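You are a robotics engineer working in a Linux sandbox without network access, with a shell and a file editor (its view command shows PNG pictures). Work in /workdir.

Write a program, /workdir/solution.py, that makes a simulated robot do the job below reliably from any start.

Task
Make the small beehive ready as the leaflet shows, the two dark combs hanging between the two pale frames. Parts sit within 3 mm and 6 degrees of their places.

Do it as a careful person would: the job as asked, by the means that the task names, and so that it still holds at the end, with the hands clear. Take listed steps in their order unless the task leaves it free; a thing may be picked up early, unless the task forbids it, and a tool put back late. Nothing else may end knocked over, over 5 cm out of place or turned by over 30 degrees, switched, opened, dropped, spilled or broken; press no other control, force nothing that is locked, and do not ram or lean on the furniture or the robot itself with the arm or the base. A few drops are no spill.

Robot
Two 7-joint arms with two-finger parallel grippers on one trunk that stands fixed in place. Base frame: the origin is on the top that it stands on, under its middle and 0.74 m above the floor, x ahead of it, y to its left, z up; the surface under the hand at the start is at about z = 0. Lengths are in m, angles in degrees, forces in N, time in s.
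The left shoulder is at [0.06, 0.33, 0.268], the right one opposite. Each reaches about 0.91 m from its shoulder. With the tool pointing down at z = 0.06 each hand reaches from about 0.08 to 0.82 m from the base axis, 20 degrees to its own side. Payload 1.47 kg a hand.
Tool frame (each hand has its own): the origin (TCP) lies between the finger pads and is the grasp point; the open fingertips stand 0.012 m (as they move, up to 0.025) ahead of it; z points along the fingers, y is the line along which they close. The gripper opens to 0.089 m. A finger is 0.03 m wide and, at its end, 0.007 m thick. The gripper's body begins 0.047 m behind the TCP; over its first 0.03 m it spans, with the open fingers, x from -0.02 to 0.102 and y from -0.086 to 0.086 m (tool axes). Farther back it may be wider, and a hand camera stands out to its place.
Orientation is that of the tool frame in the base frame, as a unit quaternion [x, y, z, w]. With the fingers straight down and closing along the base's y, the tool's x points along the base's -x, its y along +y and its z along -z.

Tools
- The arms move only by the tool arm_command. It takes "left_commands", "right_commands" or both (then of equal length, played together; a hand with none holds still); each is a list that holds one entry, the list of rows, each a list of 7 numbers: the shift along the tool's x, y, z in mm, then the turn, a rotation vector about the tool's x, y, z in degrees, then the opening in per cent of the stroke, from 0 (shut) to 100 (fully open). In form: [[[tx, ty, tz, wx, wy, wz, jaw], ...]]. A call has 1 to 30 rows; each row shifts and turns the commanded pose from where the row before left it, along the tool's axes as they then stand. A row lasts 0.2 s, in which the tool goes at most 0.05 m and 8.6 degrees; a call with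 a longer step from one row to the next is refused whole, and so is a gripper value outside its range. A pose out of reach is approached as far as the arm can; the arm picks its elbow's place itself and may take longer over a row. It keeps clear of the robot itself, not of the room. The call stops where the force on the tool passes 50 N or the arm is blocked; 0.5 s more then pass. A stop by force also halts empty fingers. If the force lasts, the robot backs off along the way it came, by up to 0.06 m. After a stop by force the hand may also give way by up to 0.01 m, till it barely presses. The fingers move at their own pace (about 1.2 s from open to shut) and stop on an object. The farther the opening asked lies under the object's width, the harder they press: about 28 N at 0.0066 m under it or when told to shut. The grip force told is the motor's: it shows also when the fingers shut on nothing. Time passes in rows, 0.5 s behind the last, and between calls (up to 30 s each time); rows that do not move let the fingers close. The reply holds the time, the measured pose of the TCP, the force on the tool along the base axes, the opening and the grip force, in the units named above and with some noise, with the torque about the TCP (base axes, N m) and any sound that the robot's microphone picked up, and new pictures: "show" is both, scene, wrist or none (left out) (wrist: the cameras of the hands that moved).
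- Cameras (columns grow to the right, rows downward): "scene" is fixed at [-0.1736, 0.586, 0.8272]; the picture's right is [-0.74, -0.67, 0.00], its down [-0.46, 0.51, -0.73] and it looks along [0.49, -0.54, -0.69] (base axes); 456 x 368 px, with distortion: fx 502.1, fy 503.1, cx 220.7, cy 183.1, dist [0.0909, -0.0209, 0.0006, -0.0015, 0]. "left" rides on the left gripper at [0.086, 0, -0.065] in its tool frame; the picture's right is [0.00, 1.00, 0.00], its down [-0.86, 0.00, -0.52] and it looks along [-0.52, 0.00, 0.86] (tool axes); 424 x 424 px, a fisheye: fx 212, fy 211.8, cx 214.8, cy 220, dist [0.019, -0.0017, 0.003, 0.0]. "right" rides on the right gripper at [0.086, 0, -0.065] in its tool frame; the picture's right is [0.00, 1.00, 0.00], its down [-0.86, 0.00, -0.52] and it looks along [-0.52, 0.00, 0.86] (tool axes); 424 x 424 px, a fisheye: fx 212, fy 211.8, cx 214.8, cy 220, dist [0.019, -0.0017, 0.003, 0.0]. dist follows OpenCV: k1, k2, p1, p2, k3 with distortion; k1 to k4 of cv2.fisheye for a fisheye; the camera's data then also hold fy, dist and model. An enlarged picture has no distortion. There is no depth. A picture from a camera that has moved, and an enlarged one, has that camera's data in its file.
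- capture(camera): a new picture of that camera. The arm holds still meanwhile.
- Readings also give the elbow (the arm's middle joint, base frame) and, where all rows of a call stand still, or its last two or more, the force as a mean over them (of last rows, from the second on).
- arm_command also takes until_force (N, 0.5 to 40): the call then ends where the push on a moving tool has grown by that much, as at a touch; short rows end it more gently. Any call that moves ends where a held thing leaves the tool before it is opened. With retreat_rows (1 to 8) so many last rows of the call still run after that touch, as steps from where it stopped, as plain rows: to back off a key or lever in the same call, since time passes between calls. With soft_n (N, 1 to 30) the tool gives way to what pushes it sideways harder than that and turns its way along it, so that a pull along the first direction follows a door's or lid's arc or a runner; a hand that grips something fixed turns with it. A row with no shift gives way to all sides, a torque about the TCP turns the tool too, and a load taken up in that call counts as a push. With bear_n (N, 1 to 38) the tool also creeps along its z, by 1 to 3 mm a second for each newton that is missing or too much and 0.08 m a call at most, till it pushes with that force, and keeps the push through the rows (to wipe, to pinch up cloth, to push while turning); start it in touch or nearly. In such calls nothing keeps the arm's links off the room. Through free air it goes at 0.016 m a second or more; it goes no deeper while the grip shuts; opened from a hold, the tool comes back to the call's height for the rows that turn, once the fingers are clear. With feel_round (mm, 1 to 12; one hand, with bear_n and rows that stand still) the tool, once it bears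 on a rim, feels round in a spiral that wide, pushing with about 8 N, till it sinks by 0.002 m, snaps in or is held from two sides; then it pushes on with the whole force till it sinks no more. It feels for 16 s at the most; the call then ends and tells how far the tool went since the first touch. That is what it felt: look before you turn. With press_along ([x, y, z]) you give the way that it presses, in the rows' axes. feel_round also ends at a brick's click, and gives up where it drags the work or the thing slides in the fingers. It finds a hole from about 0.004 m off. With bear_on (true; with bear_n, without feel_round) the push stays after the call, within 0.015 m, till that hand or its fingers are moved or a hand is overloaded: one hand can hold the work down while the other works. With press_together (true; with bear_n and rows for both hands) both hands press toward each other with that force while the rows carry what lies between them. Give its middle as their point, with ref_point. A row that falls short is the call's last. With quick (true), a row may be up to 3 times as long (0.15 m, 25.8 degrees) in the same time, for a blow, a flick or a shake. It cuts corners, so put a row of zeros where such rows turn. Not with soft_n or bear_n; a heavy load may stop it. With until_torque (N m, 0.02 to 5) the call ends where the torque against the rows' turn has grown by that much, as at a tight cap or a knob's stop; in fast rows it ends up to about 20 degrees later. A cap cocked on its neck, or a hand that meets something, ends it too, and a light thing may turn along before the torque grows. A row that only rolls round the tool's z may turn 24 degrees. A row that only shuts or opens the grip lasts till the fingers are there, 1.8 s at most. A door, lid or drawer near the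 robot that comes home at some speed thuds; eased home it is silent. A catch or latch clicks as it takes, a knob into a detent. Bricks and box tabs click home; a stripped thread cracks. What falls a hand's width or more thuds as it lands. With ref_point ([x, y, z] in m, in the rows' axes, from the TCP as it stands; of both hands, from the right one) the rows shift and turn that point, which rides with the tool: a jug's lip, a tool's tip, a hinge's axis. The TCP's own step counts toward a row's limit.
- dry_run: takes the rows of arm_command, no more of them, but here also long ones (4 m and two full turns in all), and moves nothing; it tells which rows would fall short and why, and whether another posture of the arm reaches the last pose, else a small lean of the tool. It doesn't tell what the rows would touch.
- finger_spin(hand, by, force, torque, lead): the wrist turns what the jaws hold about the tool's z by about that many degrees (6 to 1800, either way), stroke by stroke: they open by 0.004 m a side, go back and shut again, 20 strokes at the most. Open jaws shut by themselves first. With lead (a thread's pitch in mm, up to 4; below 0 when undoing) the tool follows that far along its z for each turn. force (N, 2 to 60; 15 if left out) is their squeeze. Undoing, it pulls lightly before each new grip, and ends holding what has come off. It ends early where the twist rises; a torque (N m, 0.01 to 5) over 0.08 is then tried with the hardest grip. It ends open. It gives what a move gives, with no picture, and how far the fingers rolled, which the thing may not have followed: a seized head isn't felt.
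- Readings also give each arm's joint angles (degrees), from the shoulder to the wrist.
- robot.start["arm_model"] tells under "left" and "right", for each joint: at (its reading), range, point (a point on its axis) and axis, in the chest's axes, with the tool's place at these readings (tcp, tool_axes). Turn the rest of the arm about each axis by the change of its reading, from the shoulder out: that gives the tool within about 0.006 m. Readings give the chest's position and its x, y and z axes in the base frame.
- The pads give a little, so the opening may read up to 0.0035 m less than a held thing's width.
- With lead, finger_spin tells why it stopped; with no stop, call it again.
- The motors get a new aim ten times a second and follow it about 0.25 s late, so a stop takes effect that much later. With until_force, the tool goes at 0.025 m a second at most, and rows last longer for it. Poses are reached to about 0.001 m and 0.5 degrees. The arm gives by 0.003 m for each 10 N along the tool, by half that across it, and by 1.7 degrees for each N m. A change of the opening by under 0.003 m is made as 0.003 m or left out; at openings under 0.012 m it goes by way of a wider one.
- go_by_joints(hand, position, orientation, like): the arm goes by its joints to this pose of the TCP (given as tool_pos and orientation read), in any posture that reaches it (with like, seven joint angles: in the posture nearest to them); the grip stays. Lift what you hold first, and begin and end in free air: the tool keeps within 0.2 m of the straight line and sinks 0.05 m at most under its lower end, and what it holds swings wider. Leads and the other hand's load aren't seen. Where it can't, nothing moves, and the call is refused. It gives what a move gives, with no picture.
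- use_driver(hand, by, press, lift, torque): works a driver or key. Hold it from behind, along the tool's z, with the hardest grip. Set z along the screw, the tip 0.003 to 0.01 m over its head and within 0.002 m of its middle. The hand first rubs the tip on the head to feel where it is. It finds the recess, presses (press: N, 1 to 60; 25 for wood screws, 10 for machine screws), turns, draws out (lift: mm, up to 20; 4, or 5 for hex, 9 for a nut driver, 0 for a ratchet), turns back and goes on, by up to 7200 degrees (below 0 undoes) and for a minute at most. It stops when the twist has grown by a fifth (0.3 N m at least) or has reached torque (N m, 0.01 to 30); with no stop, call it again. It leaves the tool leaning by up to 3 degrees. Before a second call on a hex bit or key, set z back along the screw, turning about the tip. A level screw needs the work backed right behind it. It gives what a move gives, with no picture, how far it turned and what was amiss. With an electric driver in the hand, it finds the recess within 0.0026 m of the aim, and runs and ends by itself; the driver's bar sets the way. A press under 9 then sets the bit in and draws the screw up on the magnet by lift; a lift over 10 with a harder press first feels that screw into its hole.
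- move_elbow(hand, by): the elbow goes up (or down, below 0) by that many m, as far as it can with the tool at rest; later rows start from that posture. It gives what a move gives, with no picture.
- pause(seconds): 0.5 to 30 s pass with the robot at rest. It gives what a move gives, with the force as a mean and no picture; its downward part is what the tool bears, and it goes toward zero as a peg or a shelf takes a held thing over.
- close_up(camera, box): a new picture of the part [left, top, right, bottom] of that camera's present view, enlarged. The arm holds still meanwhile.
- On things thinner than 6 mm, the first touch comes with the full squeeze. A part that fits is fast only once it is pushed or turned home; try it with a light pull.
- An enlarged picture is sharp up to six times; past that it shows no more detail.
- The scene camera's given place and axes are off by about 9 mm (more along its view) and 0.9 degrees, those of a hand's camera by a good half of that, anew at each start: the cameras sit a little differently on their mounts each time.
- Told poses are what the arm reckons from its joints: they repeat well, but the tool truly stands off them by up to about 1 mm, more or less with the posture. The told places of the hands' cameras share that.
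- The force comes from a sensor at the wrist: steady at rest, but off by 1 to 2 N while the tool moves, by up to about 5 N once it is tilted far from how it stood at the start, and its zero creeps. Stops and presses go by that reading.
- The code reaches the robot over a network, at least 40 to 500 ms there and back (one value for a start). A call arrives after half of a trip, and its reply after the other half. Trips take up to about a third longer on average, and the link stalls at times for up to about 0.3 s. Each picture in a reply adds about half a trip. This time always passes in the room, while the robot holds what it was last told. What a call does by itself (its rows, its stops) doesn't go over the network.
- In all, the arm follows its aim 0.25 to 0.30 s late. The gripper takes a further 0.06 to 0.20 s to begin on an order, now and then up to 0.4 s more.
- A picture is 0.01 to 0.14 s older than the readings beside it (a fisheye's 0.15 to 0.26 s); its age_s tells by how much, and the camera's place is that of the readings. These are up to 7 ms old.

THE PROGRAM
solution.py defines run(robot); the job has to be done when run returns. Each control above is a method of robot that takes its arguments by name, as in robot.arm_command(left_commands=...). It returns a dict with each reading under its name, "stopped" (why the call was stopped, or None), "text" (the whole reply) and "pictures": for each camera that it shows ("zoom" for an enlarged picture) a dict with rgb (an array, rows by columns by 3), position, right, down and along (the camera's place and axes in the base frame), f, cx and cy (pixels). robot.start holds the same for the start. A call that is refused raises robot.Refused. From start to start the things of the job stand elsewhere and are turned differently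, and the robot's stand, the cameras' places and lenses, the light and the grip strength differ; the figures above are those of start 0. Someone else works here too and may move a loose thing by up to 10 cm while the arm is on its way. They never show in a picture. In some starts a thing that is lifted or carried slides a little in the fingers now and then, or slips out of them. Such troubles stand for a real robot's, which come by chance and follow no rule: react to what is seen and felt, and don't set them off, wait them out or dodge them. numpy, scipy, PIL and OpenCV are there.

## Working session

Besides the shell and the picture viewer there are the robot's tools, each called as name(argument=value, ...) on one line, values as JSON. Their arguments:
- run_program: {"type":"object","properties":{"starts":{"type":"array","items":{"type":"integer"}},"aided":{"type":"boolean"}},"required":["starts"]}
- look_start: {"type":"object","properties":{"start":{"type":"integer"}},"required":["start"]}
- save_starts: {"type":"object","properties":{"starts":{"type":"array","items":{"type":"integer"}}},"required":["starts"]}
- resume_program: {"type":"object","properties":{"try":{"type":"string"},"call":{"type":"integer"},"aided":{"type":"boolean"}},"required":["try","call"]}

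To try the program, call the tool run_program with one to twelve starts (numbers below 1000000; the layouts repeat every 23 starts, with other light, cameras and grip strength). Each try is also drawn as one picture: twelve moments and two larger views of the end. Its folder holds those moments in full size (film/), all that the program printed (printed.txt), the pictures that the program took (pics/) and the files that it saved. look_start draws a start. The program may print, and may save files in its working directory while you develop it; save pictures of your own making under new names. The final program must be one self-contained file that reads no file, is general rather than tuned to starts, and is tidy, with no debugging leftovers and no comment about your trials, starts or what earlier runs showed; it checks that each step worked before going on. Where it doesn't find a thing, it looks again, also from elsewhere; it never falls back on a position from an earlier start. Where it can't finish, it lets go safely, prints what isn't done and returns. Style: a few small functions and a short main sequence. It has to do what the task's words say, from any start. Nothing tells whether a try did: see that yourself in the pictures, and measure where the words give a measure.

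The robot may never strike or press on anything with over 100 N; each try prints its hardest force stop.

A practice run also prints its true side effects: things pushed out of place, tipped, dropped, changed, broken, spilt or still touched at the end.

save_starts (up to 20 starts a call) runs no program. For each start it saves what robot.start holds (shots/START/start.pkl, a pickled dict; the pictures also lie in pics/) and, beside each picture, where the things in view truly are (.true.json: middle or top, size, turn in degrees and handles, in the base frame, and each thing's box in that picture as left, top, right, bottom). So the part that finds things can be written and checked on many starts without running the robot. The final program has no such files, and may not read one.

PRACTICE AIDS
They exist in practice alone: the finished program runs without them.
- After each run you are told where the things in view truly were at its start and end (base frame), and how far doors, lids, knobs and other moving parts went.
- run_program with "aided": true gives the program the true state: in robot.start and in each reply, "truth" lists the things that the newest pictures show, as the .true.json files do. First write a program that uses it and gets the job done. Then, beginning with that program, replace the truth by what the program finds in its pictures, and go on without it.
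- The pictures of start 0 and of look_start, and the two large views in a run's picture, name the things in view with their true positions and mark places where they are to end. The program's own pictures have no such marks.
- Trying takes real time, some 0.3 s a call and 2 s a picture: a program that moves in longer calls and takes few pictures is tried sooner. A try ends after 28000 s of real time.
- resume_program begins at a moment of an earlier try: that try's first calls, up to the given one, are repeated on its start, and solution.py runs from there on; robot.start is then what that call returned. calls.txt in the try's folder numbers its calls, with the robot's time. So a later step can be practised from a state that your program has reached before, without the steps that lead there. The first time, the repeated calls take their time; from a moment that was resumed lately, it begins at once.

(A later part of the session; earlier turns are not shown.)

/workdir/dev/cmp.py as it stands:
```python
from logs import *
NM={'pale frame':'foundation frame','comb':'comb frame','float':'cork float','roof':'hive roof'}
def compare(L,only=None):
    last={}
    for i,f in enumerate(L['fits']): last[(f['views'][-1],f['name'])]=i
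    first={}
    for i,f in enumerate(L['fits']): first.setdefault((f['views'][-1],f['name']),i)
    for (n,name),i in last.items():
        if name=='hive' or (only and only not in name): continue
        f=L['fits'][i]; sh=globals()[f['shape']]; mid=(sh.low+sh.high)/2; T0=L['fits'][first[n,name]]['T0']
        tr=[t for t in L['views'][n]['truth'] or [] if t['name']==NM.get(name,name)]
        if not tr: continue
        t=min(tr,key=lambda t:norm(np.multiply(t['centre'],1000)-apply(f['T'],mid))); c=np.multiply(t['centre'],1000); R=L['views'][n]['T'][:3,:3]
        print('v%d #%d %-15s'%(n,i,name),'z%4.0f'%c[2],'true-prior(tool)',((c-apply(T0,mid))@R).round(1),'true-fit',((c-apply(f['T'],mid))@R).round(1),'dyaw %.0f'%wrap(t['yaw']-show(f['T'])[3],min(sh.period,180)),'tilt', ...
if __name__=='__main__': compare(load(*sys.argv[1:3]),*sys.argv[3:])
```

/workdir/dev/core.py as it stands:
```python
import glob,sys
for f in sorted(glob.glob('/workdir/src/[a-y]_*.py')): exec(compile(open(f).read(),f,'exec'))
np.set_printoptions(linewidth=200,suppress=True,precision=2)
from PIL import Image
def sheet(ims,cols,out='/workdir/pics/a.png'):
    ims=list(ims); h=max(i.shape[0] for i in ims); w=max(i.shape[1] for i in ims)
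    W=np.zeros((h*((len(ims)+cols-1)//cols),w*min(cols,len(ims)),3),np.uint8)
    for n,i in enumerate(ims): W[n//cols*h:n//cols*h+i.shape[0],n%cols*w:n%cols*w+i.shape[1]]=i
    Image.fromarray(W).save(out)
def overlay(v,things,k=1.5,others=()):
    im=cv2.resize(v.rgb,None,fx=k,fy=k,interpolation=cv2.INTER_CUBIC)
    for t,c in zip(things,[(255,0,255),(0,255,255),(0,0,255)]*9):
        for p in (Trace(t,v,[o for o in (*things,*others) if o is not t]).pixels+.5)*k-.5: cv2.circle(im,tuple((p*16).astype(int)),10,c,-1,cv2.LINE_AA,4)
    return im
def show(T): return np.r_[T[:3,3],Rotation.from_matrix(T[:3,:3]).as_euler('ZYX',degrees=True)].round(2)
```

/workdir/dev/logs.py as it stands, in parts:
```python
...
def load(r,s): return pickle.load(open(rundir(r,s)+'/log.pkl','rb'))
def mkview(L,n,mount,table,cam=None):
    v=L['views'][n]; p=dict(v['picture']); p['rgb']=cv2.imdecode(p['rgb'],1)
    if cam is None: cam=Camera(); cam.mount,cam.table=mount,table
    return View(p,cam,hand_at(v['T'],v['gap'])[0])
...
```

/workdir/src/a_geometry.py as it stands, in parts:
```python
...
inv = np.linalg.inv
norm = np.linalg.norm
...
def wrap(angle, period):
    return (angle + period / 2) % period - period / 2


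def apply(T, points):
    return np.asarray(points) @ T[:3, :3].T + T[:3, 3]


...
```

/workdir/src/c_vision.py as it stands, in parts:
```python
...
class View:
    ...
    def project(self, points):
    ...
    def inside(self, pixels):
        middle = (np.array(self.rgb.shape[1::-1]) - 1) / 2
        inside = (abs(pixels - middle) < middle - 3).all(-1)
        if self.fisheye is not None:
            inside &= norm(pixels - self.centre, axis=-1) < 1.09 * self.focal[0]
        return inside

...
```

run_program(starts=[0,1,2,3,4,5,8,10], aided=true)

```text
start 0: the program ran to its end; ended at 778 s after 510 calls; force stops 0; side effects: none; picture: runs/017_start0/film.png
truly, at the start (base frame, m): hive box middle [0.341, -0.004, 0.06], turned -13.0 degrees; foundation frame middle [0.259, 0.253, 0.062], turned -96.0 degrees; comb frame middle [0.268, 0.332, 0.062], turned -96.0 degrees; comb frame middle [0.255, 0.213, 0.062], turned -96.0 degrees; foundation frame middle [0.263, 0.293, 0.062], turned -96.0 degrees; queen excluder middle [0.273, 0.38, 0.061], turned -96.0 degrees; entrance slide middle [0.29, 0.474, 0.005], turned -15.0 degrees; feeder trough middle [0.617, 0.343, 0.049], turned 99.0 degrees; cork float middle [0.119, 0.028, 0.045], turned -89.0 degrees; cork float middle [0.479, 0.329, 0.045], turned -179.0 degrees; crown board middle [0.269, -0.279, 0.012], turned -87.0 degrees; queen cage middle [0.177, -0.502, 0.027], turned -133.0 degrees; feed bung middle [0.381, -0.572, 0.01], turned 16.0 degrees; hive roof middle [0.508, -0.269, 0.029], turned 176.0 degrees; frame holder middle [0.265, 0.313, 0.051], turned -96.0 degrees; leaflet middle [0.637, 0.069, 0.133], turned -81.0 degrees
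truly, at the end (base frame, m): hive box middle [0.341, -0.004, 0.06], turned -13.0 degrees; foundation frame middle [0.367, 0.005, 0.066], turned -13.0 degrees; comb frame middle [0.333, 0.013, 0.066], turned -13.0 degrees; comb frame middle [0.297, 0.022, 0.066], turned -13.0 degrees; foundation frame middle [0.262, 0.03, 0.066], turned -13.0 degrees; queen excluder middle [0.391, -0.002, 0.061], turned -13.0 degrees; entrance slide middle [0.288, -0.056, 0.042], turned -12.0 degrees; cork float middle [0.431, 0.016, 0.061], turned 77.0 degrees; cork float middle [0.419, -0.032, 0.061], turned -13.0 degrees; crown board middle [0.345, 0.009, 0.124], turned -13.0 degrees; queen cage middle [0.315, 0.017, 0.106], turned -121.0 degrees; feed bung middle [0.424, -0.008, 0.123], turned 2.0 degrees; hive roof middle [0.345, 0.011, 0.135], turned -14.0 degrees; cage holder middle [0.282, -0.445, 0.025], turned -90.0 degrees
comb: it slid in the fingers

start 1: the program ran to its end; ended at 712 s after 445 calls; force stops 0; side effects: none; picture: runs/017_start1/film.png
truly, at the start (base frame, m): hive box middle [0.224, 0.133, 0.06], turned -180.0 degrees; foundation frame middle [0.279, 0.318, 0.062], turned -67.0 degrees; comb frame middle [0.247, 0.392, 0.062], turned -67.0 degrees; comb frame middle [0.294, 0.282, 0.062], turned -67.0 degrees; foundation frame middle [0.263, 0.355, 0.062], turned -67.0 degrees; queen excluder middle [0.228, 0.436, 0.061], turned -67.0 degrees; entrance slide middle [0.221, 0.644, 0.005], turned 157.0 degrees; feeder trough middle [0.458, 0.398, 0.049], turned 156.0 degrees; cork float middle [0.424, 0.564, 0.045], turned 80.0 degrees; cork float middle [0.466, 0.243, 0.045], turned 46.0 degrees; crown board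 middle [0.219, -0.115, 0.012], turned -7.0 degrees; queen cage middle [0.164, -0.283, 0.027], turned -125.0 degrees; feed bung middle [0.344, -0.356, 0.01], turned -38.0 degrees; hive roof middle [0.49, -0.089, 0.029], turned -88.0 degrees; frame holder middle [0.255, 0.374, 0.051], turned -67.0 degrees; leaflet middle [0.653, 0.35, 0.133], turned -85.0 degrees
truly, at the end (base frame, m): hive box middle [0.224, 0.133, 0.06], turned -180.0 degrees; foundation frame middle [0.279, 0.318, 0.062], turned -67.0 degrees; comb frame middle [0.237, 0.119, 0.066], turned -180.0 degrees; comb frame middle [0.273, 0.12, 0.066], turned 0.0 degrees; foundation frame middle [0.202, 0.118, 0.066], turned -180.0 degrees; queen excluder middle [0.177, 0.118, 0.061], turned -180.0 degrees; entrance slide middle [0.221, 0.644, 0.005], turned 157.0 degrees; feeder trough middle [0.143, 0.117, 0.061], turned 0.0 degrees; cork float middle [0.143, 0.141, 0.061], turned 90.0 degrees; cork float middle [0.144, 0.092, 0.061], turned -89.0 degrees; crown board middle [0.219, -0.115, 0.012], turned -7.0 degrees; queen cage middle [0.164, -0.283, 0.027], turned -125.0 degrees; feed bung middle [0.344, -0.356, 0.01], turned -38.0 degrees; hive roof middle [0.49, -0.089, 0.029], turned -88.0 degrees
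pale frame: the right arm refused to move: it found no way there; nothing moved
pale frame: the right arm refused to move: it found no way there; nothing moved
pale frame: the right arm refused to move: it found no way there; nothing moved
pale frame: the right arm refused to move: it found no way there; nothing moved
pale frame: the right arm refused to move: it found no way there; nothing moved
ENDED Trouble('it failed again and again')

start 2: the program ran to its end; ended at 425 s after 297 calls; force stops 0; side effects: hive float is still touched; picture: runs/017_start2/film.png
truly, at the start (base frame, m): hive box middle [0.322, -0.231, 0.06], turned 165.0 degrees; foundation frame middle [0.216, 0.007, 0.062], turned -93.0 degrees; comb frame middle [0.22, 0.087, 0.062], turned -93.0 degrees; comb frame middle [0.214, -0.033, 0.062], turned -93.0 degrees; foundation frame middle [0.218, 0.047, 0.062], turned -93.0 degrees; queen excluder middle [0.222, 0.135, 0.061], turned -93.0 degrees; entrance slide middle [0.441, 0.139, 0.005], turned 64.0 degrees; feeder trough middle [0.421, 0.021, 0.049], turned -159.0 degrees; cork float middle [0.524, 0.146, 0.045], turned -60.0 degrees; cork float middle [0.3, 0.274, 0.045], turned 153.0 degrees; crown board middle [0.12, -0.53, 0.012], turned -19.0 degrees; queen cage middle [0.291, -0.841, 0.027], turned -139.0 degrees; feed bung middle [0.08, -0.672, 0.01], turned -73.0 degrees; hive roof middle [0.432, -0.654, 0.029], turned -112.0 degrees; cage holder middle [0.232, -0.695, 0.025], turned -90.0 degrees; leaflet middle [0.596, -0.22, 0.133], turned -94.0 degrees
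truly, at the end (base frame, m): hive box middle [0.322, -0.231, 0.06], turned 165.0 degrees; foundation frame middle [0.216, 0.007, 0.062], turned -93.0 degrees; comb frame middle [0.22, 0.087, 0.062], turned -93.0 degrees; comb frame middle [0.214, -0.033, 0.062], turned -93.0 degrees; foundation frame middle [0.218, 0.047, 0.062], turned -93.0 degrees; queen excluder middle [0.271, -0.233, 0.061], turned -15.0 degrees; entrance slide middle [0.441, 0.139, 0.005], turned 64.0 degrees; feeder trough middle [0.239, -0.224, 0.061], turned -15.0 degrees; cork float middle [0.524, 0.146, 0.045], turned -60.0 degrees; cork float middle [0.15, 0.62, 0.343], turned -105.0 degrees; crown board middle [0.12, -0.53, 0.012], turned -19.0 degrees; queen cage middle [0.291, -0.841, 0.027], turned -139.0 degrees; feed bung middle [0.08, -0.672, 0.01], turned -73.0 degrees; hive roof middle [0.432, -0.654, 0.029], turned -112.0 degrees; cage holder middle [0.232, -0.695, 0.025], turned -90.0 degrees
float: the left arm did not reach its place
float: the left arm did not reach its place
float: the left arm did not reach its place
float: the left arm did not reach its place
float: the left arm did not reach its place
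ENDED Trouble('it failed again and again')

start 3: the program ran to its end; ended at 589 s after 389 calls; force stops 0; side effects: none; picture: runs/017_start3/film.png
truly, at the start (base frame, m): hive box middle [0.331, -0.246, 0.06], turned -15.0 degrees; foundation frame middle [0.229, -0.024, 0.062], turned -72.0 degrees; comb frame middle [0.204, 0.052, 0.062], turned -72.0 degrees; comb frame middle [0.241, -0.062, 0.062], turned -72.0 degrees; foundation frame middle [0.216, 0.014, 0.062], turned -72.0 degrees; queen excluder middle [0.19, 0.098, 0.061], turned -72.0 degrees; entrance slide middle [0.45, 0.036, 0.005], turned 93.0 degrees; feeder trough middle [0.403, 0.304, 0.049], turned -73.0 degrees; cork float middle [0.402, -0.063, 0.045], turned -23.0 degrees; cork float middle [0.393, 0.109, 0.045], turned -54.0 degrees; crown board middle [0.183, -0.473, 0.012], turned -176.0 degrees; queen cage middle [0.201, -0.591, 0.027], turned -139.0 degrees; feed bung middle [0.274, -0.743, 0.01], turned 105.0 degrees; hive roof middle [0.512, -0.576, 0.029], turned -97.0 degrees; frame holder middle [0.21, 0.033, 0.051], turned -72.0 degrees; leaflet middle [0.661, -0.141, 0.133], turned -91.0 degrees
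truly, at the end (base frame, m): hive box middle [0.331, -0.246, 0.06], turned -15.0 degrees; foundation frame middle [0.229, -0.024, 0.062], turned -72.0 degrees; comb frame middle [0.204, 0.052, 0.062], turned -72.0 degrees; comb frame middle [0.241, -0.062, 0.062], turned -72.0 degrees; foundation frame middle [0.358, -0.227, 0.128], turned -12.0 degrees; queen excluder middle [0.381, -0.244, 0.061], turned -15.0 degrees; entrance slide middle [0.45, 0.036, 0.005], turned 93.0 degrees; feeder trough middle [0.414, -0.254, 0.061], turned 165.0 degrees; cork float middle [0.407, -0.28, 0.061], turned -104.0 degrees; cork float middle [0.421, -0.231, 0.061], turned -105.0 degrees; crown board middle [0.183, -0.473, 0.012], turned -176.0 degrees; queen cage middle [0.201, -0.591, 0.027], turned -139.0 degrees; feed bung middle [0.274, -0.743, 0.01], turned 105.0 degrees; hive roof middle [0.512, -0.576, 0.029], turned -97.0 degrees; cage holder middle [0.282, -0.645, 0.025], turned -90.0 degrees
pale frame: it slipped out of the fingers
pale frame: it is not where it was
pale frame: it is not where it was
pale frame: it is not where it was
pale frame: it is not where it was
ENDED Trouble('it failed again and again')

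start 4: the program ran to its end; ended at 676 s after 451 calls; force stops 0; side effects: hive slide is still touched; picture: runs/017_start4/film.png
truly, at the start (base frame, m): hive box middle [0.276, 0.152, 0.06], turned -94.0 degrees; foundation frame middle [0.234, 0.372, 0.062], turned -102.0 degrees; comb frame middle [0.251, 0.451, 0.062], turned -102.0 degrees; comb frame middle [0.226, 0.333, 0.062], turned -102.0 degrees; foundation frame middle [0.243, 0.411, 0.062], turned -102.0 degrees; queen excluder middle [0.26, 0.498, 0.061], turned -102.0 degrees; entrance slide middle [0.368, 0.374, 0.005], turned -62.0 degrees; feeder trough middle [0.327, 0.651, 0.049], turned -79.0 degrees; cork float middle [0.455, 0.128, 0.045], turned 20.0 degrees; cork float middle [0.511, 0.504, 0.045], turned 10.0 degrees; crown board middle [0.146, -0.117, 0.012], turned -82.0 degrees; queen cage middle [0.435, -0.328, 0.027], turned -106.0 degrees; feed bung middle [0.31, -0.421, 0.01], turned 58.0 degrees; hive roof middle [0.396, -0.155, 0.029], turned -87.0 degrees; leaflet middle [0.641, 0.219, 0.133], turned -83.0 degrees
truly, at the end (base frame, m): hive box middle [0.276, 0.15, 0.06], turned -94.0 degrees; foundation frame middle [0.289, 0.127, 0.066], turned -94.0 degrees; comb frame middle [0.292, 0.162, 0.066], turned -94.0 degrees; comb frame middle [0.294, 0.198, 0.066], turned -94.0 degrees; foundation frame middle [0.296, 0.234, 0.066], turned -94.0 degrees; queen excluder middle [0.287, 0.101, 0.061], turned -94.0 degrees; entrance slide middle [0.139, -0.621, 0.36], turned 90.0 degrees; feeder trough middle [0.284, 0.066, 0.061], turned 86.0 degrees; cork float middle [0.257, 0.067, 0.061], turned -3.0 degrees; cork float middle [0.31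, 0.063, 0.061], turned -94.0 degrees; crown board middle [0.146, -0.117, 0.012], turned -82.0 degrees; queen cage middle [0.435, -0.328, 0.027], turned -106.0 degrees; feed bung middle [0.31, -0.421, 0.01], turned 58.0 degrees; hive roof middle [0.396, -0.155, 0.029], turned -87.0 degrees; frame holder middle [0.247, 0.431, 0.051], turned -102.0 degrees
entrance slide: the right arm refused to move: it found no way there; nothing moved
entrance slide: the right arm refused to move: it found no way there; nothing moved
entrance slide: the right arm refused to move: it found no way there; nothing moved
entrance slide: the right arm refused to move: it found no way there; nothing moved
entrance slide: the right arm refused to move: it found no way there; nothing moved
ENDED Trouble('it failed again and again')

start 5: the program ran to its end; ended at 1714 s after 1397 calls; force stops 0; side effects: hive cage is still touched; picture: runs/017_start5/film.png
truly, at the start (base frame, m): hive box middle [0.349, -0.192, 0.06], turned 91.0 degrees; foundation frame middle [0.294, 0.038, 0.062], turned -86.0 degrees; comb frame middle [0.288, 0.118, 0.062], turned -86.0 degrees; comb frame middle [0.297, -0.001, 0.062], turned -86.0 degrees; foundation frame middle [0.291, 0.078, 0.062], turned -86.0 degrees; queen excluder middle [0.284, 0.166, 0.061], turned -86.0 degrees; entrance slide middle [0.489, 0.157, 0.005], turned -71.0 degrees; feeder trough middle [0.415, 0.001, 0.049], turned -9.0 degrees; cork float middle [0.104, -0.042, 0.045], turned 49.0 degrees; cork float middle [0.382, 0.313, 0.045], turned -97.0 degrees; crown board middle [0.273, -0.48, 0.012], turned -88.0 degrees; queen cage middle [0.32, -0.682, 0.035], turned 169.0 degrees; feed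 bung middle [0.151, -0.472, 0.01], turned 8.0 degrees; hive roof middle [0.448, -0.58, 0.029], turned -88.0 degrees; frame holder middle [0.289, 0.098, 0.051], turned -86.0 degrees; leaflet middle [0.615, -0.161, 0.133], turned -78.0 degrees
truly, at the end (base frame, m): hive box middle [0.347, -0.194, 0.06], turned 90.0 degrees; comb frame middle [0.333, -0.244, 0.066], turned 90.0 degrees; comb frame middle [0.333, -0.208, 0.066], turned 90.0 degrees; crown board middle [0.333, -0.194, 0.124], turned 90.0 degrees; queen cage middle [0.151, -0.62, 0.361], turned -13.0 degrees; feed bung middle [0.331, -0.113, 0.123], turned -168.0 degrees; hive roof middle [0.448, -0.58, 0.029], turned -88.0 degrees; cage holder middle [0.268, -0.673, 0.025], turned -82.0 degrees
comb: it slid in the fingers
pale frame: it slid in the fingers
crown board: it slid in the fingers
feed bung: it would not go in
feed bung: it slid in the fingers
feed bung: it would not go in
feed bung: it slid in the fingers
queen cage: it is not to be seen
queen cage: it would not go in
queen cage: it would not go in
queen cage: it would not go in
queen cage: it would not go in
ENDED Trouble('it failed again and again')

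start 8: the program ran to its end; ended at 50 s after 35 calls; force stops 0; side effects: none; picture: runs/017_start8/film.png
truly, at the start (base frame, m): hive box middle [0.278, -0.025, 0.06], turned 4.0 degrees; foundation frame middle [0.29, 0.199, 0.062], turned -103.0 degrees; comb frame middle [0.308, 0.277, 0.062], turned -103.0 degrees; comb frame middle [0.282, 0.16, 0.062], turned -103.0 degrees; foundation frame middle [0.299, 0.238, 0.062], turned -103.0 degrees; queen excluder middle [0.319, 0.323, 0.061], turned -103.0 degrees; entrance slide middle [0.329, 0.485, 0.005], turned -140.0 degrees; feeder trough middle [0.224, 0.48, 0.049], turned -54.0 degrees; cork float middle [0.473, -0.006, 0.045], turned -124.0 degrees; cork float middle [0.465, 0.204, 0.045], turned -60.0 degrees; crown board middle [0.287, -0.286, 0.012], turned -89.0 degrees; queen cage middle [0.108, -0.446, 0.027], turned 50.0 degrees; feed bung middle [0.117, -0.216, 0.01], turned -89.0 degrees; hive roof middle [0.468, -0.302, 0.029], turned -90.0 degrees; frame holder middle [0.304, 0.257, 0.051], turned -103.0 degrees; leaflet middle [0.643, 0.099, 0.133], turned -89.0 degrees
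truly, at the end (base frame, m): hive box middle [0.278, -0.025, 0.06], turned 4.0 degrees; foundation frame middle [0.29, 0.199, 0.062], turned -103.0 degrees; comb frame middle [0.308, 0.277, 0.062], turned -103.0 degrees; comb frame middle [0.282, 0.16, 0.062], turned -103.0 degrees; foundation frame middle [0.299, 0.238, 0.062], turned -103.0 degrees; queen excluder middle [0.319, 0.323, 0.061], turned -103.0 degrees; entrance slide middle [0.329, 0.485, 0.005], turned -140.0 degrees; feeder trough middle [0.224, 0.48, 0.049], turned -54.0 degrees; cork float middle [0.473, -0.006, 0.045], turned -124.0 degrees; cork float middle [0.465, 0.204, 0.045], turned -60.0 degrees; crown board middle [0.287, -0.286, 0.012], turned -89.0 degrees; queen cage middle [0.108, -0.446, 0.027], turned 50.0 degrees; feed bung middle [0.117, -0.216, 0.01], turned -89.0 degrees; hive roof middle [0.468, -0.302, 0.029], turned -90.0 degrees; cage holder middle [0.282, -0.445, 0.025], turned -90.0 degrees
ENDED Trouble('the right arm refused to move: it found no way there; nothing moved')

start 10: the program ran to its end; ended at 444 s after 300 calls; force stops 0; side effects: hive float is still touched; picture: runs/017_start10/film.png
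truly, at the start (base frame, m): hive box middle [0.345, -0.215, 0.06], turned -170.0 degrees; foundation frame middle [0.213, 0.004, 0.062], turned -74.0 degrees; comb frame middle [0.191, 0.081, 0.062], turned -74.0 degrees; comb frame middle [0.224, -0.035, 0.062], turned -74.0 degrees; foundation frame middle [0.202, 0.042, 0.062], turned -74.0 degrees; queen excluder middle [0.178, 0.127, 0.061], turned -74.0 degrees; entrance slide middle [0.464, 0.229, 0.005], turned -141.0 degrees; feeder trough middle [0.46, 0.022, 0.049], turned -176.0 degrees; cork float middle [0.475, -0.071, 0.045], turned 99.0 degrees; cork float middle [0.175, 0.281, 0.045], turned 47.0 degrees; crown board middle [0.275, -0.49, 0.012], turned -90.0 degrees; queen cage middle [0.242, -0.67, 0.027], turned -75.0 degrees; feed bung middle [0.11, -0.518, 0.01], turned 7.0 degrees; hive roof middle [0.447, -0.528, 0.029], turned -86.0 degrees; leaflet middle [0.689, -0.191, 0.133], turned -90.0 degrees; frame holder middle [0.197, 0.061, 0.051], turned -74.0 degrees
truly, at the end (base frame, m): hive box middle [0.345, -0.215, 0.06], turned -170.0 degrees; foundation frame middle [0.213, 0.004, 0.062], turned -74.0 degrees; comb frame middle [0.191, 0.081, 0.062], turned -74.0 degrees; comb frame middle [0.224, -0.035, 0.062], turned -74.0 degrees; foundation frame middle [0.202, 0.042, 0.062], turned -74.0 degrees; queen excluder middle [0.3, -0.238, 0.061], turned 10.0 degrees; entrance slide middle [0.464, 0.229, 0.005], turned -141.0 degrees; feeder trough middle [0.265, -0.242, 0.061], turned 10.0 degrees; cork float middle [0.27, -0.268, 0.061], turned -171.0 degrees; cork float middle [0.175, 0.281, 0.047], turned 47.0 degrees; crown board middle [0.275, -0.49, 0.012], turned -90.0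 degrees; queen cage middle [0.242, -0.67, 0.027], turned -75.0 degrees; feed bung middle [0.11, -0.518, 0.01], turned 7.0 degrees; hive roof middle [0.447, -0.528, 0.029], turned -86.0 degrees; frame holder middle [0.197, 0.061, 0.051], turned -74.0 degrees
float: the right arm did not reach its place
float: the right arm did not reach its place
float: the right arm did not reach its place
float: the right arm has no free way
ENDED Trouble('the right arm has no free way')
```

```bash
cd /workdir/runs; for s in 0 1 2 3 4 5 10; do echo "--$s"; grep -h SLIP 017_start$s/log.txt | sed 's/  */ /g' | head -14; done
```

```text
--0
 377.8 SLIP comb by [0.9 1.2 2.4] tilt 1 dyaw 0 z 196
 445.9 SLIP comb by [ 1.2 -1.7 -0.7] tilt 1 dyaw 0 z 199
 759.2 SLIP roof by [2. 1.1 0.3] tilt 0 dyaw -0 z 183
--1
--2
 408.5 SLIP float by [-0.4 0.4 3. ] tilt 0 dyaw -2 z 343
--3
 188.7 SLIP feeder trough by [0.9 0.3 4. ] tilt 0 dyaw 0 z 211
 342.6 SLIP pale frame by [ 6.7 3.8 85.9] tilt 50 dyaw 4 z 128
--4
--5
 295.5 SLIP float by [0.2 2.2 0.3] tilt 1 dyaw 0 z 135
 382.7 SLIP comb by [-0.7 2.1 -0.6] tilt 0 dyaw 0 z 200
 448.9 SLIP comb by [1. 2. 0.7] tilt 1 dyaw -0 z 199
--10
 201.7 SLIP feeder trough by [0.4 0.1 3.1] tilt 1 dyaw 0 z 61
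```

```bash
cd /workdir/runs; for s in 1 2 4 8 10; do echo "--$s"; n=$(grep -n TROUBLE 017_start$s/log.txt | head -1 | cut -d: -f1); sed -n "$((n-5)),$((n))p" 017_start$s/log.txt | sed 's/  */ /g'| cut -c1-170; done; grep -h "go_by" 017_start8/calls.txt | tail -2 | cut -c1-400
```

```text
--1
 483.5 fit#109 comb [59] share 0.75 d [-0.3 0.4 -0.1 -0.1 -0.1 0.2] at [272.2 119.8 22.8 0.3 0.2 -0. ] 
 483.5 fit#110* comb [59] share 0.70 d [ 0.3 1.6 2. 1.4 0.1 -0.2] at [272.5 122.5 24.8 0.1 0.2 1.4] 
 483.5 done comb [-1. 1.1 -0.1 -0. 0.2 -0. ]
 483.5 ===== pale frame [278.2 319. 18. -66.9 0. 0. ]
 485.4 r ar 1 [ 274. 117.6 212. 89.9 -0.6 -179.6] gap 23.1 F [-0.9 0. 0.2] 
 485.4 TROUBLE the right arm refused to move: it found no way there; nothing moved
--2
 240.6 fit#49 float [34] share 0.75 d [-0.3 0. 0.4 0. -0. -0.3] at [ 236.4 -246.3 155.9 75.2 -0.1 -0. ] 
 240.6 fit#50* float [34] share 0.75 d [-0.3 0. 0.2 -0. -0.1 0.1] at [ 236.4 -246.4 156.1 75.2 -0.2 -0. ] 
 242.3 l ar 4 [ 236.7 -245.8 253.9 -104.5 -0.1 -179.8] gap 12.1 F [ 0. -0.3 -0.4] 
 243.1 l ar 4 [ 236.7 -245.8 253.9 -104.5 -0.1 -179.8] gap 12.1 F [ 0. -0.5 -0.4] 
 243.9 l ar 4 [ 236.7 -245.8 253.9 -104.5 -0.1 -179.8] gap 12.1 F [ 0.1 -0.5 -0.4] 
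 243.9 TROUBLE the left arm did not reach its place
--4
 541.5 r ar 1 [ 378.8 -23.2 276.9 -90.3 48.1 -180. ] gap 14.0 F [-1.2 -0.6 0.6] 
 542.7 l ar 1 [379.8 25. 279.9 89.8 47.4 179.7] gap 59.6 F [ 0.6 0.4 -0.8] 
 544.4 l ar 4 [380.1 42.8 296.2 89.7 47.4 179.5] gap 59.6 F [ 0. 0.1 -0.5] 
 545.8 l ar 3 [379.5 87. 336.8 90. 47.4 179.7] gap 59.6 F [ 0.2 0.2 -0.3] 
 549.8 l go 0 [150.3 620.5 399.8 0. 0. 179.8] gap 59.6 F [ 0.2 -0.8 0.3] [-69 -31 -2 117 -1 94 -71] 
 549.8 TROUBLE the right arm refused to move: it found no way there; nothing moved
--8
 35.1 r go 0 [400. -51.1 399.8 0. 0. 180. ] gap 88.7 F [-0.2 0. 0. ] [36 -6 3 95 0 91 39] 
 38.6 r go 0 [160.8 -80.1 400.2 0. 0. 180. ] gap 88.7 F [0.1 0.1 0. ] [ 65 -38 2 121 1 96 66] 
 43.5 r go 0 [ 150. -620.4 399.3 0. 0. 180. ] gap 88.7 F [-0.2 0. 0.1] [-69 -32 -2 118 -1 94 -71] 
 43.5 find hive share 0.52 [276.6 -10.8 -0.8 4.1 0. 0. ] 2.4s
 43.5 find leaflet share 0.53 [641.3 97.5 -1. -88.2 0. 0. ] 3.5s
 43.5 TROUBLE the right arm refused to move: it found no way there; nothing moved
--10
 270.9 r ar 3 [ 199.9 257.5 169.2 -42.7 24.2 -179.9] gap 20.1 F [-0.5 -0.1 -0.5] 
 271.6 r ar 1 [ 199.9 257.5 169.2 -42.7 24.2 -179.9] gap 20.1 F [-0.4 0. -0.6] 
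 272.4 r ar 1 [199.9 257.4 169. -42.8 24.6 179.9] gap 20.1 F [-0.5 -0.1 -0.5] 
 273.1 r ar 3 [197.6 259.5 160.2 -42.8 24.6 179.9] gap 20.1 F [-0.3 -0.1 -0.6] 
 273.9 r ar 2 [197.5 259.4 160.4 -42.8 24.6 179.9] gap 20.1 F [-0.4 0. -0.7] 
 273.9 TROUBLE the right arm did not reach its place
31 38.6 s go_by_joints
34 43.5 s go_by_joints
```

```bash
cd /workdir/dev; cat > summ.py <<'EOF'
"per part: error of the estimate against the truth at each in-hand look, and attempts"
from cmp import *
import re
def summ(r,s):
    L=load(r,s); out=[]; seen={}
    for i,f in enumerate(L['fits']):
        if f['axes'] is not None and len(f['views'])==2: seen.setdefault(f['views'][-1],[]).append(f)
    for n,(a,b) in seen.items():
        name=a['name']; sh=globals()[a['shape']]; tr=[t for t in L['views'][n]['truth'] or [] if t['name']==NM.get(name,name)]
        f=b if b['share']>=a['share']+.04 else a
        if not tr: continue
        t=min(tr,key=lambda t:norm(np.multiply(t['centre'],1000)-apply(f['T'],sh.middle))); c=np.multiply(t['centre'],1000); R=L['views'][n]['T'][:3,:3]
        e0,e1=((c-apply(T,sh.middle))@R for T in (a['T0'],f['T']))
        print('%s v%d %-9s'%(s,n,name.split()[-1]),'prior',e0.round(1),'fit',e1.round(1),'near %.2f far %.2f'%(a['share'],b['share']),'dyaw %.0f'%wrap(t['yaw']-show(f['T'])[3],min(sh.period,180)))
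for s in sys.argv[2:]: summ(sys.argv[1],s)
EOF
python3 summ.py 17 0 10 3 | sed 's/  */ /g'
```

```text
0 v21 excluder prior [-0.1 -0.1 -0.1] fit [-0.6 -0.2 0.4] near 0.76 far 0.76 dyaw -0
0 v27 trough prior [-0.9 -0.4 0.8] fit [-1. -0.4 0.6] near 0.59 far 0.62 dyaw 0
0 v33 float prior [ 0.1 -0.2 -0.6] fit [ 0.2 -0.7 0.6] near 0.33 far 0.59 dyaw 1
0 v39 float prior [-0.2 -0.3 0.3] fit [-1.2 -0.3 2.1] near 0.57 far 0.61 dyaw -0
0 v45 frame prior [ 0.6 -1. 0.8] fit [0.9 0.1 0.5] near 0.40 far 0.63 dyaw 0
0 v51 comb prior [0.6 0.4 2.5] fit [0.7 0.4 2.1] near 0.63 far 0.65 dyaw 0
0 v54 comb prior [-0.9 0.5 0.7] fit [ 0.5 0.6 -0.3] near 0.65 far 0.66 dyaw 0
0 v60 comb prior [ 0.7 -0.8 0.2] fit [0.6 0.2 0.5] near 0.58 far 0.79 dyaw 0
0 v66 frame prior [ 0.3 -0.6 0.4] fit [ 0.4 -0.1 -0.1] near 0.60 far 0.65 dyaw 0
0 v74 slide prior [ 1.2 1.1 -0.9] fit [ 0.4 0.6 -0.3] near 0.66 far 0.74 dyaw 0
0 v80 board prior [-0.4 0.7 -0.2] fit [-1.2 0.5 0. ] near 0.78 far 0.80 dyaw -0
0 v86 bung prior [0.8 0.6 1.4] fit [-0.3 1.2 1.6] near 0.27 far 0.62 dyaw -3
0 v92 cage prior [0.2 1. 0.8] fit [ 1.2 0.8 -0.1] near 0.63 far 0.59 dyaw 7
0 v98 roof prior [2. 0.3 0.4] fit [-0.2 0.5 1.6] near 0.54 far 0.68 dyaw 0
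10 v21 excluder prior [-0.8 -0.5 -0.5] fit [ 0.2 -0.5 -0.4] near 0.64 far 0.67 dyaw 1
10 v27 trough prior [0.3 0.1 0.6] fit [ 1.4 -0.2 1. ] near 0.45 far 0.63 dyaw -0
10 v33 float prior [-0.1 -0.1 0.9] fit [ 0.3 -0.3 1.3] near 0.59 far 0.61 dyaw 0
3 v21 excluder prior [-0.6 -0.1 -0.1] fit [1.3 0.1 0.7] near 0.60 far 0.69 dyaw -0
3 v27 trough prior [ 0.7 -0.6 4.5] fit [-0.7 -0.4 0.6] near 0.37 far 0.66 dyaw 0
3 v33 float prior [1.1 0.6 0.2] fit [-0.7 0.4 0.9] near 0.55 far 0.66 dyaw 0
3 v39 float prior [ 1.4 0.7 -0.2] fit [-0. 0.6 0.1] near 0.57 far 0.58 dyaw 0
```

```bash
cd /workdir/runs; n=$(grep -n TROUBLE 017_start3/log.txt | head -1 | cut -d: -f1); sed -n "$((n-16)),$((n+2))p" 017_start3/log.txt | sed 's/  */ /g'| cut -c1-200; sed -n '/===== feeder/,/fit#3[0-9]/p' 017_start0/log.txt | sed 's/  */ /g'| cut -c1-150 | tail -14
```

```text
 322.5 r go 0 [ 149.9 -619.9 400.2 0. -0.1 179.9] gap 19.5 F [0.1 0. 0.3] [-69 -32 -3 118 -1 94 -71] 
 323.6 l ar 1 [ 150.5 620.2 400.1 -0.2 -0.1 -179.9] gap 22.6 F [ 0.2 -0.5 0.1] 
 327.0 l go 0 [ 215.9 16.1 183.7 -162.3 -0.1 179.9] gap 22.6 F [ 0.3 -0.3 0.1] [ 62 -20 1 145 1 56 -99] 
 328.1 fit#69* pale frame [42] share 0.69 d [-0.6 -1.5 0.6 0.1 -0.3 -0.1] at [215.6 14.5 18.6 -72.4 -0. 0.3] 
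 329.2 l ar 1 [ 214.9 14.5 164.4 -162.2 0.3 179.8] gap 22.6 F [ 0.3 -0.2 -0.1] 
 330.3 fit#70 pale frame [43] share 0.69 d [-0.2 -0.2 0. 0. -0. 0. ] at [215.4 14.3 18.6 -72.4 -0. 0.3] 
 330.3 fit#71* pale frame [43] share 0.70 d [-0.1 -0. 0.2 0. -0. -0. ] at [215.3 14.2 18.8 -72.4 0. 0.3] 
 330.3 fit#72 pale frame [42, 43] share 0.67 d [ 0.1 0.1 0. 0. -0. 0. ] at [215.6 14.4 18.7 -72.4 -0. 0.3] 
 331.6 l ar 1 [ 214.7 14.4 147.5 -162.8 0.8 179.9] gap 22.6 F [ 0.5 -0.5 0.3] 
 332.4 l ar 1 [ 214.9 14.4 147.6 -162.2 0.3 -179.9] gap 22.6 F [ 0.4 -0.4 0. ] 
 334.6 l ar 8 4 [ 215. 14. 125. -162.2 0.3 -179.9] gap 22.6 F [ 0.3 -0.4 0.3] 
 335.8 l ar 1 [ 215. 14.1 125. -162.2 0.3 -179.9] gap 17.9 F [ 0.4 -0.2 0.4] 
 337.6 l ar 6 [ 214.9 14.5 148.6 -162.2 0.3 -179.9] gap 17.9 F [ 0.4 -0.1 -0.4] 
 340.1 l ar 10 [ 214.5 14.6 261.3 -162.2 0.4 179.9] gap 17.9 F [ 0.3 -0.3 -0.1] 
 342.6 SLIP pale frame by [ 6.7 3.8 85.9] tilt 50 dyaw 4 z 128
 342.6 l go 0 [ 363.9 -222.5 276.5 -106.3 -0. 179.8] gap 0.0 F [ 0.5 -0.3 -0.3] [ 59 34 3 62 -1 84 -44] STOP stopped (left hand): the held thing left the tool
 342.6 TROUBLE it slipped out of the fingers
 343.4 l ar 1 [ 363.9 -222.4 277. -106.3 -0. 179.8] gap 0.0 F [ 0.2 -0.2 0.1] 
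 344.4 l ar 1 [ 363.8 -222.4 276.9 -106.3 -0. 179.8] gap 5.9 F [ 0.2 -0.2 0. ] 
 160.7 fit#26 feeder trough [24, 25] share 0.69 d [-0. 0. -0.1 -0. 0. -0. ] at [616. 343.7 0.8 98.9 0.1 0.1] 
 162.1 l ar 1 [ 615.8 353.4 128.5 98.7 12.4 -179.7] gap 14.0 F [0. 0.1 0.3] 
 162.9 l ar 1 [ 614.2 354.6 128.5 98.8 12.4 -179.7] gap 14.0 F [ 0.2 -0.2 0.2] 
 165.1 l ar 8 4 [ 615.1 349.2 104.7 98.8 12.4 -179.7] gap 14.0 F [0.3 0.1 0.5] 
 166.7 l ar 1 [ 615. 349.2 104.6 98.8 12.4 -179.7] gap 5.2 F [0.2 0.1 0.3] 
 168.5 l ar 6 [ 615.3 348.2 128.8 98.8 12.4 -179.7] gap 4.7 F [ 0.2 0.2 -0.5] 
 171.2 l ar 11 [ 613.9 348.3 259.1 98.8 12.3 -179.8] gap 4.7 F [ 0.4 0. -0.7] 
 173.2 l go 0 [ 381.8 359.9 444.8 92.9 -0.1 -179.9] gap 4.7 F [ 0.1 -0.1 -0.7] [ -5 -25 0 105 0 100 88] 
 178.6 l go 0 [428. 3.2 270.3 166.7 12.1 180. ] gap 4.7 F [ 0.4 -0.2 -0.9] [ 42 -5 2 119 -7 56 -146] 
 180.5 l ar 1 [417.8 -7.4 259. 166.8 12.2 180. ] gap 4.7 F [ 0.3 -0.5 -0.4] 
 181.6 fit#27 hive [27] share 0.77 d [-1. -0.2 -0.2 0. 0. -0.1] at [343.2 10.7 0.2 -13.5 0. 0. ] 
 181.6 fit#28* hive [27] share 0.77 d [-0. -0. -0.3 0. 0. 0. ] at [343.2 10.7 -0.1 -13.5 0. 0. ] 
 181.6 fit#29 feeder trough [26, 27] share 0.59 d [ 0.1 0.1 -0.2 -0. 0.1 -0.1] at [422.9 -8.3 154.9 166.8 -0.2 -0. ] 
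 181.6 fit#30* feeder trough [26, 27] share 0.62 d [ 0.5 0.4 0.1 -0.3 0.4 -0.3] at [422.7 -8.4 155. 166.5 -0.6 0.3] 
```

```bash
cd /workdir/dev; cat > t1.py <<'EOF'
from logs import *
import glob
print(glob.glob('/workdir/runs/00[4-9]*/pics')[:9])
L=load(17,0); ims=[]
for n in (49,50,58): ims.append(mkview(L,n,np.eye(4),None).rgb)
sheet(ims,3)
EOF
python3 t1.py; ls ../runs/017_start0/film; ls ../pics
```

```text
['/workdir/runs/008_start0/pics', '/workdir/runs/006_start0/pics', '/workdir/runs/009_start0/pics', '/workdir/runs/007_start0/pics', '/workdir/runs/004_start0/pics', '/workdir/runs/005_start0/pics']
00_0s.png
01_27s.png
02_61s.png
03_120s.png
04_153s.png
05_191s.png
06_241s.png
07_304s.png
08_377s.png
09_520s.png
10_646s.png
11_778s.png
a.png
b.png
layouts.png
```

View /workdir/runs/017_start3/film.png

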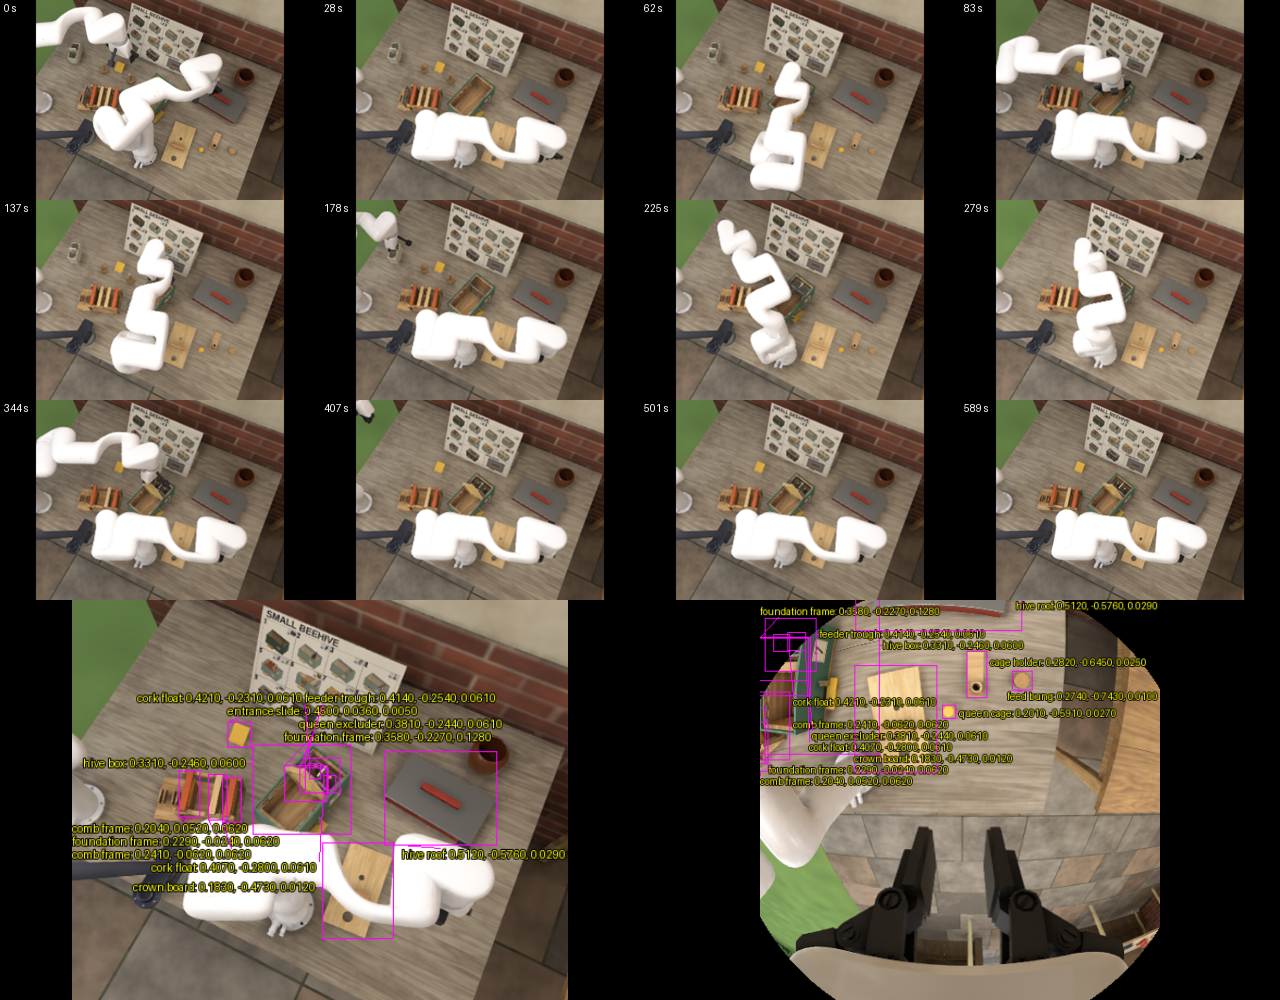

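```bash
cd /workdir/dev; cat > t1.py <<'EOF'
from logs import *
ims=[]
for s in (0,3,5):
  L=load(17,s); f=[f for f in L['fits'] if f['name']=='comb']
  T=f[0]['T0'] if f else None
  if T is None: continue
  best=[]
  for n,v in enumerate(L['views'][:48]):
    V=mkview(L,n,np.eye(4),None); p=V.project(apply(T,[[0,0,60]]))
    eye=apply(inv(T),V.T[:3,3]); d=norm(eye)
    if V.inside(p)[0] and abs(eye[0])/d>.4: best.append((d/V.focal[0],n,p[0],V))
  for d,n,p,V in sorted(best,key=lambda b:b[0])[:2]:
    h=int(70/d); ims.append(cv2.resize(cv2.getRectSubPix(V.rgb,(2*h,2*h),tuple(p)),(330,330),interpolation=cv2.INTER_CUBIC)); print(s,n,d)
sheet(ims,4)
EOF
python3 t1.py
```

```text
0 6 2.4184833349669153
0 3 2.503714965117508
5 28 0.97834795087857
5 27 1.0627226350652612
```

View /workdir/pics/a.png

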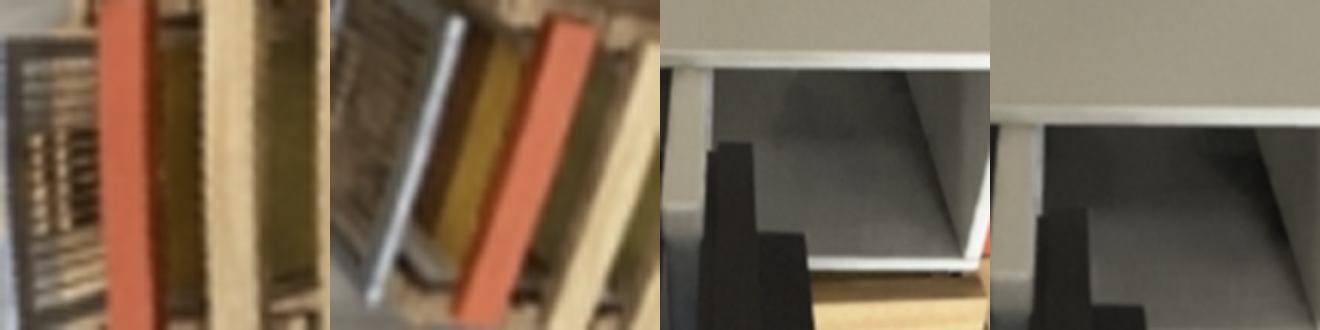

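```bash
cd /workdir/runs; n=$(grep -n TROUBLE 017_start2/log.txt | head -1 | cut -d: -f1); sed -n "$((n-12)),$((n-6))p" 017_start2/log.txt | sed 's/  */ /g'| cut -c1-170;  n=$(grep -n TROUBLE 017_start10/log.txt | head -1 | cut -d: -f1); sed -n "$((n-16)),$((n-6))p" 017_start10/log.txt | sed 's/  */ /g'| cut -c1-170; cd ../dev; python3 - <<'EOF'
import pickle,numpy as np
st=pickle.load(open('/workdir/shots/0/start.pkl','rb'))
m=st['arm_model']['left']; print(m['range']); print(m['point'], m['at'])
EOF
```

```text
 236.9 l ar 1 [ 236.8 -245.8 257.4 -104.5 -0.1 -179.8] gap 12.1 F [ 0.4 -0.2 -0.5] 
 237.7 l ar 1 [ 236.8 -245.7 257.6 -104.5 -0.1 -179.8] gap 12.1 F [ 0.4 -0.2 -0.4] 
 238.5 l ar 1 [ 236.8 -245.7 257.6 -104.5 -0.1 -179.8] gap 12.1 F [ 0.5 -0.3 -0.5] 
 239.5 l ar 14 5 [ 236.7 -245.8 253.8 -104.5 -0.1 -179.8] gap 12.1 F [ 0. -0.3 -0.4] 
 240.6 fit#46 hive [34] share 0.75 d [-0.1 0.1 0.1 0. 0. 0.1] at [ 318.1 -245.5 0.3 165.2 0. 0. ] 
 240.6 fit#47* hive [34] share 0.75 d [-0. -0. 0.1 0. 0. -0. ] at [ 318.1 -245.6 0.4 165.2 0. 0. ] 
 240.6 fit#48 feeder trough [34] share 0.65 d [ 0. 0.2 -0. 0. 0. -0.2] at [ 239.4 -224.4 12.7 165. -0.1 0. ] 
 256.2 fit#51 float [35] share 0.60 d [-0.2 0.4 0.4 -0.3 0. 0. ] at [ 268.9 -267.2 15.1 99.5 0. 0.1] 
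 256.2 fit#52* float [35] share 0.87 d [ 0.3 -1. 2.9 0.6 0. 0.1] at [ 269.2 -267.7 18. 99.6 -0.6 0. ] 
 256.2 done float [-1.5 -0.5 3.4 -0.1 -0.3 0. ]
 256.2 ===== float [174.7 281.1 0.7 47. 0. 0. ]
 260.6 l go 0 [ 149.8 620.1 399.8 0.1 0.1 -179.9] gap 20.7 F [0.2 0.6 0. ] [-69 -32 -2 118 -1 94 -71] 
 261.6 r ar 1 [ 150. -620.3 399.3 0.1 -0.2 -179.9] gap 20.1 F [-0.3 0. -0.3] 
 265.8 r go 0 [204.7 252.8 184.4 -42.9 24.2 179.9] gap 20.1 F [-0.7 0.1 -0.2] [ 67 21 3 101 28 52 96] 
 266.8 fit#53* float [36] share 0.69 d [-0.4 1.8 -1.9 0.2 0.3 0.3] at [174. 283.1 -1.2 47.3 0.1 0.4] 
 268.3 r ar 3 [199.8 257.5 169. -42.7 24.2 180. ] gap 20.1 F [-0.4 0. -0.4] 
 269.3 fit#54 float [37] share 0.68 d [-0.1 0.2 -0. 0. 0. 0.1] at [173.9 283.4 -1.2 47.4 0.1 0.4] 
 269.3 fit#55* float [37] share 0.75 d [ 0.4 -0.4 0.7 0.2 0.3 0.1] at [174.1 283.1 -0.5 47.5 0.1 0.8] 
[[-175.0, 175.0], [-116.0, 118.0], [-175.0, 175.0], [-3.0, 181.0], [-175.0, 175.0], [-95.0, 178.0], [-175.0, 175.0]]
[[0.06, 0.33, 0.0], [0.06, 0.33, 0.0], [0.0141, 0.5708, 0.1605], [0.0527, 0.5565, 0.193], [0.3151, 0.375, 0.3396], [0.3151, 0.375, 0.3396], [0.3709, 0.3233, 0.2426]] [79.2, -56.8, -42.15, 121.02, -35.43, 104.45, -137.25]
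```

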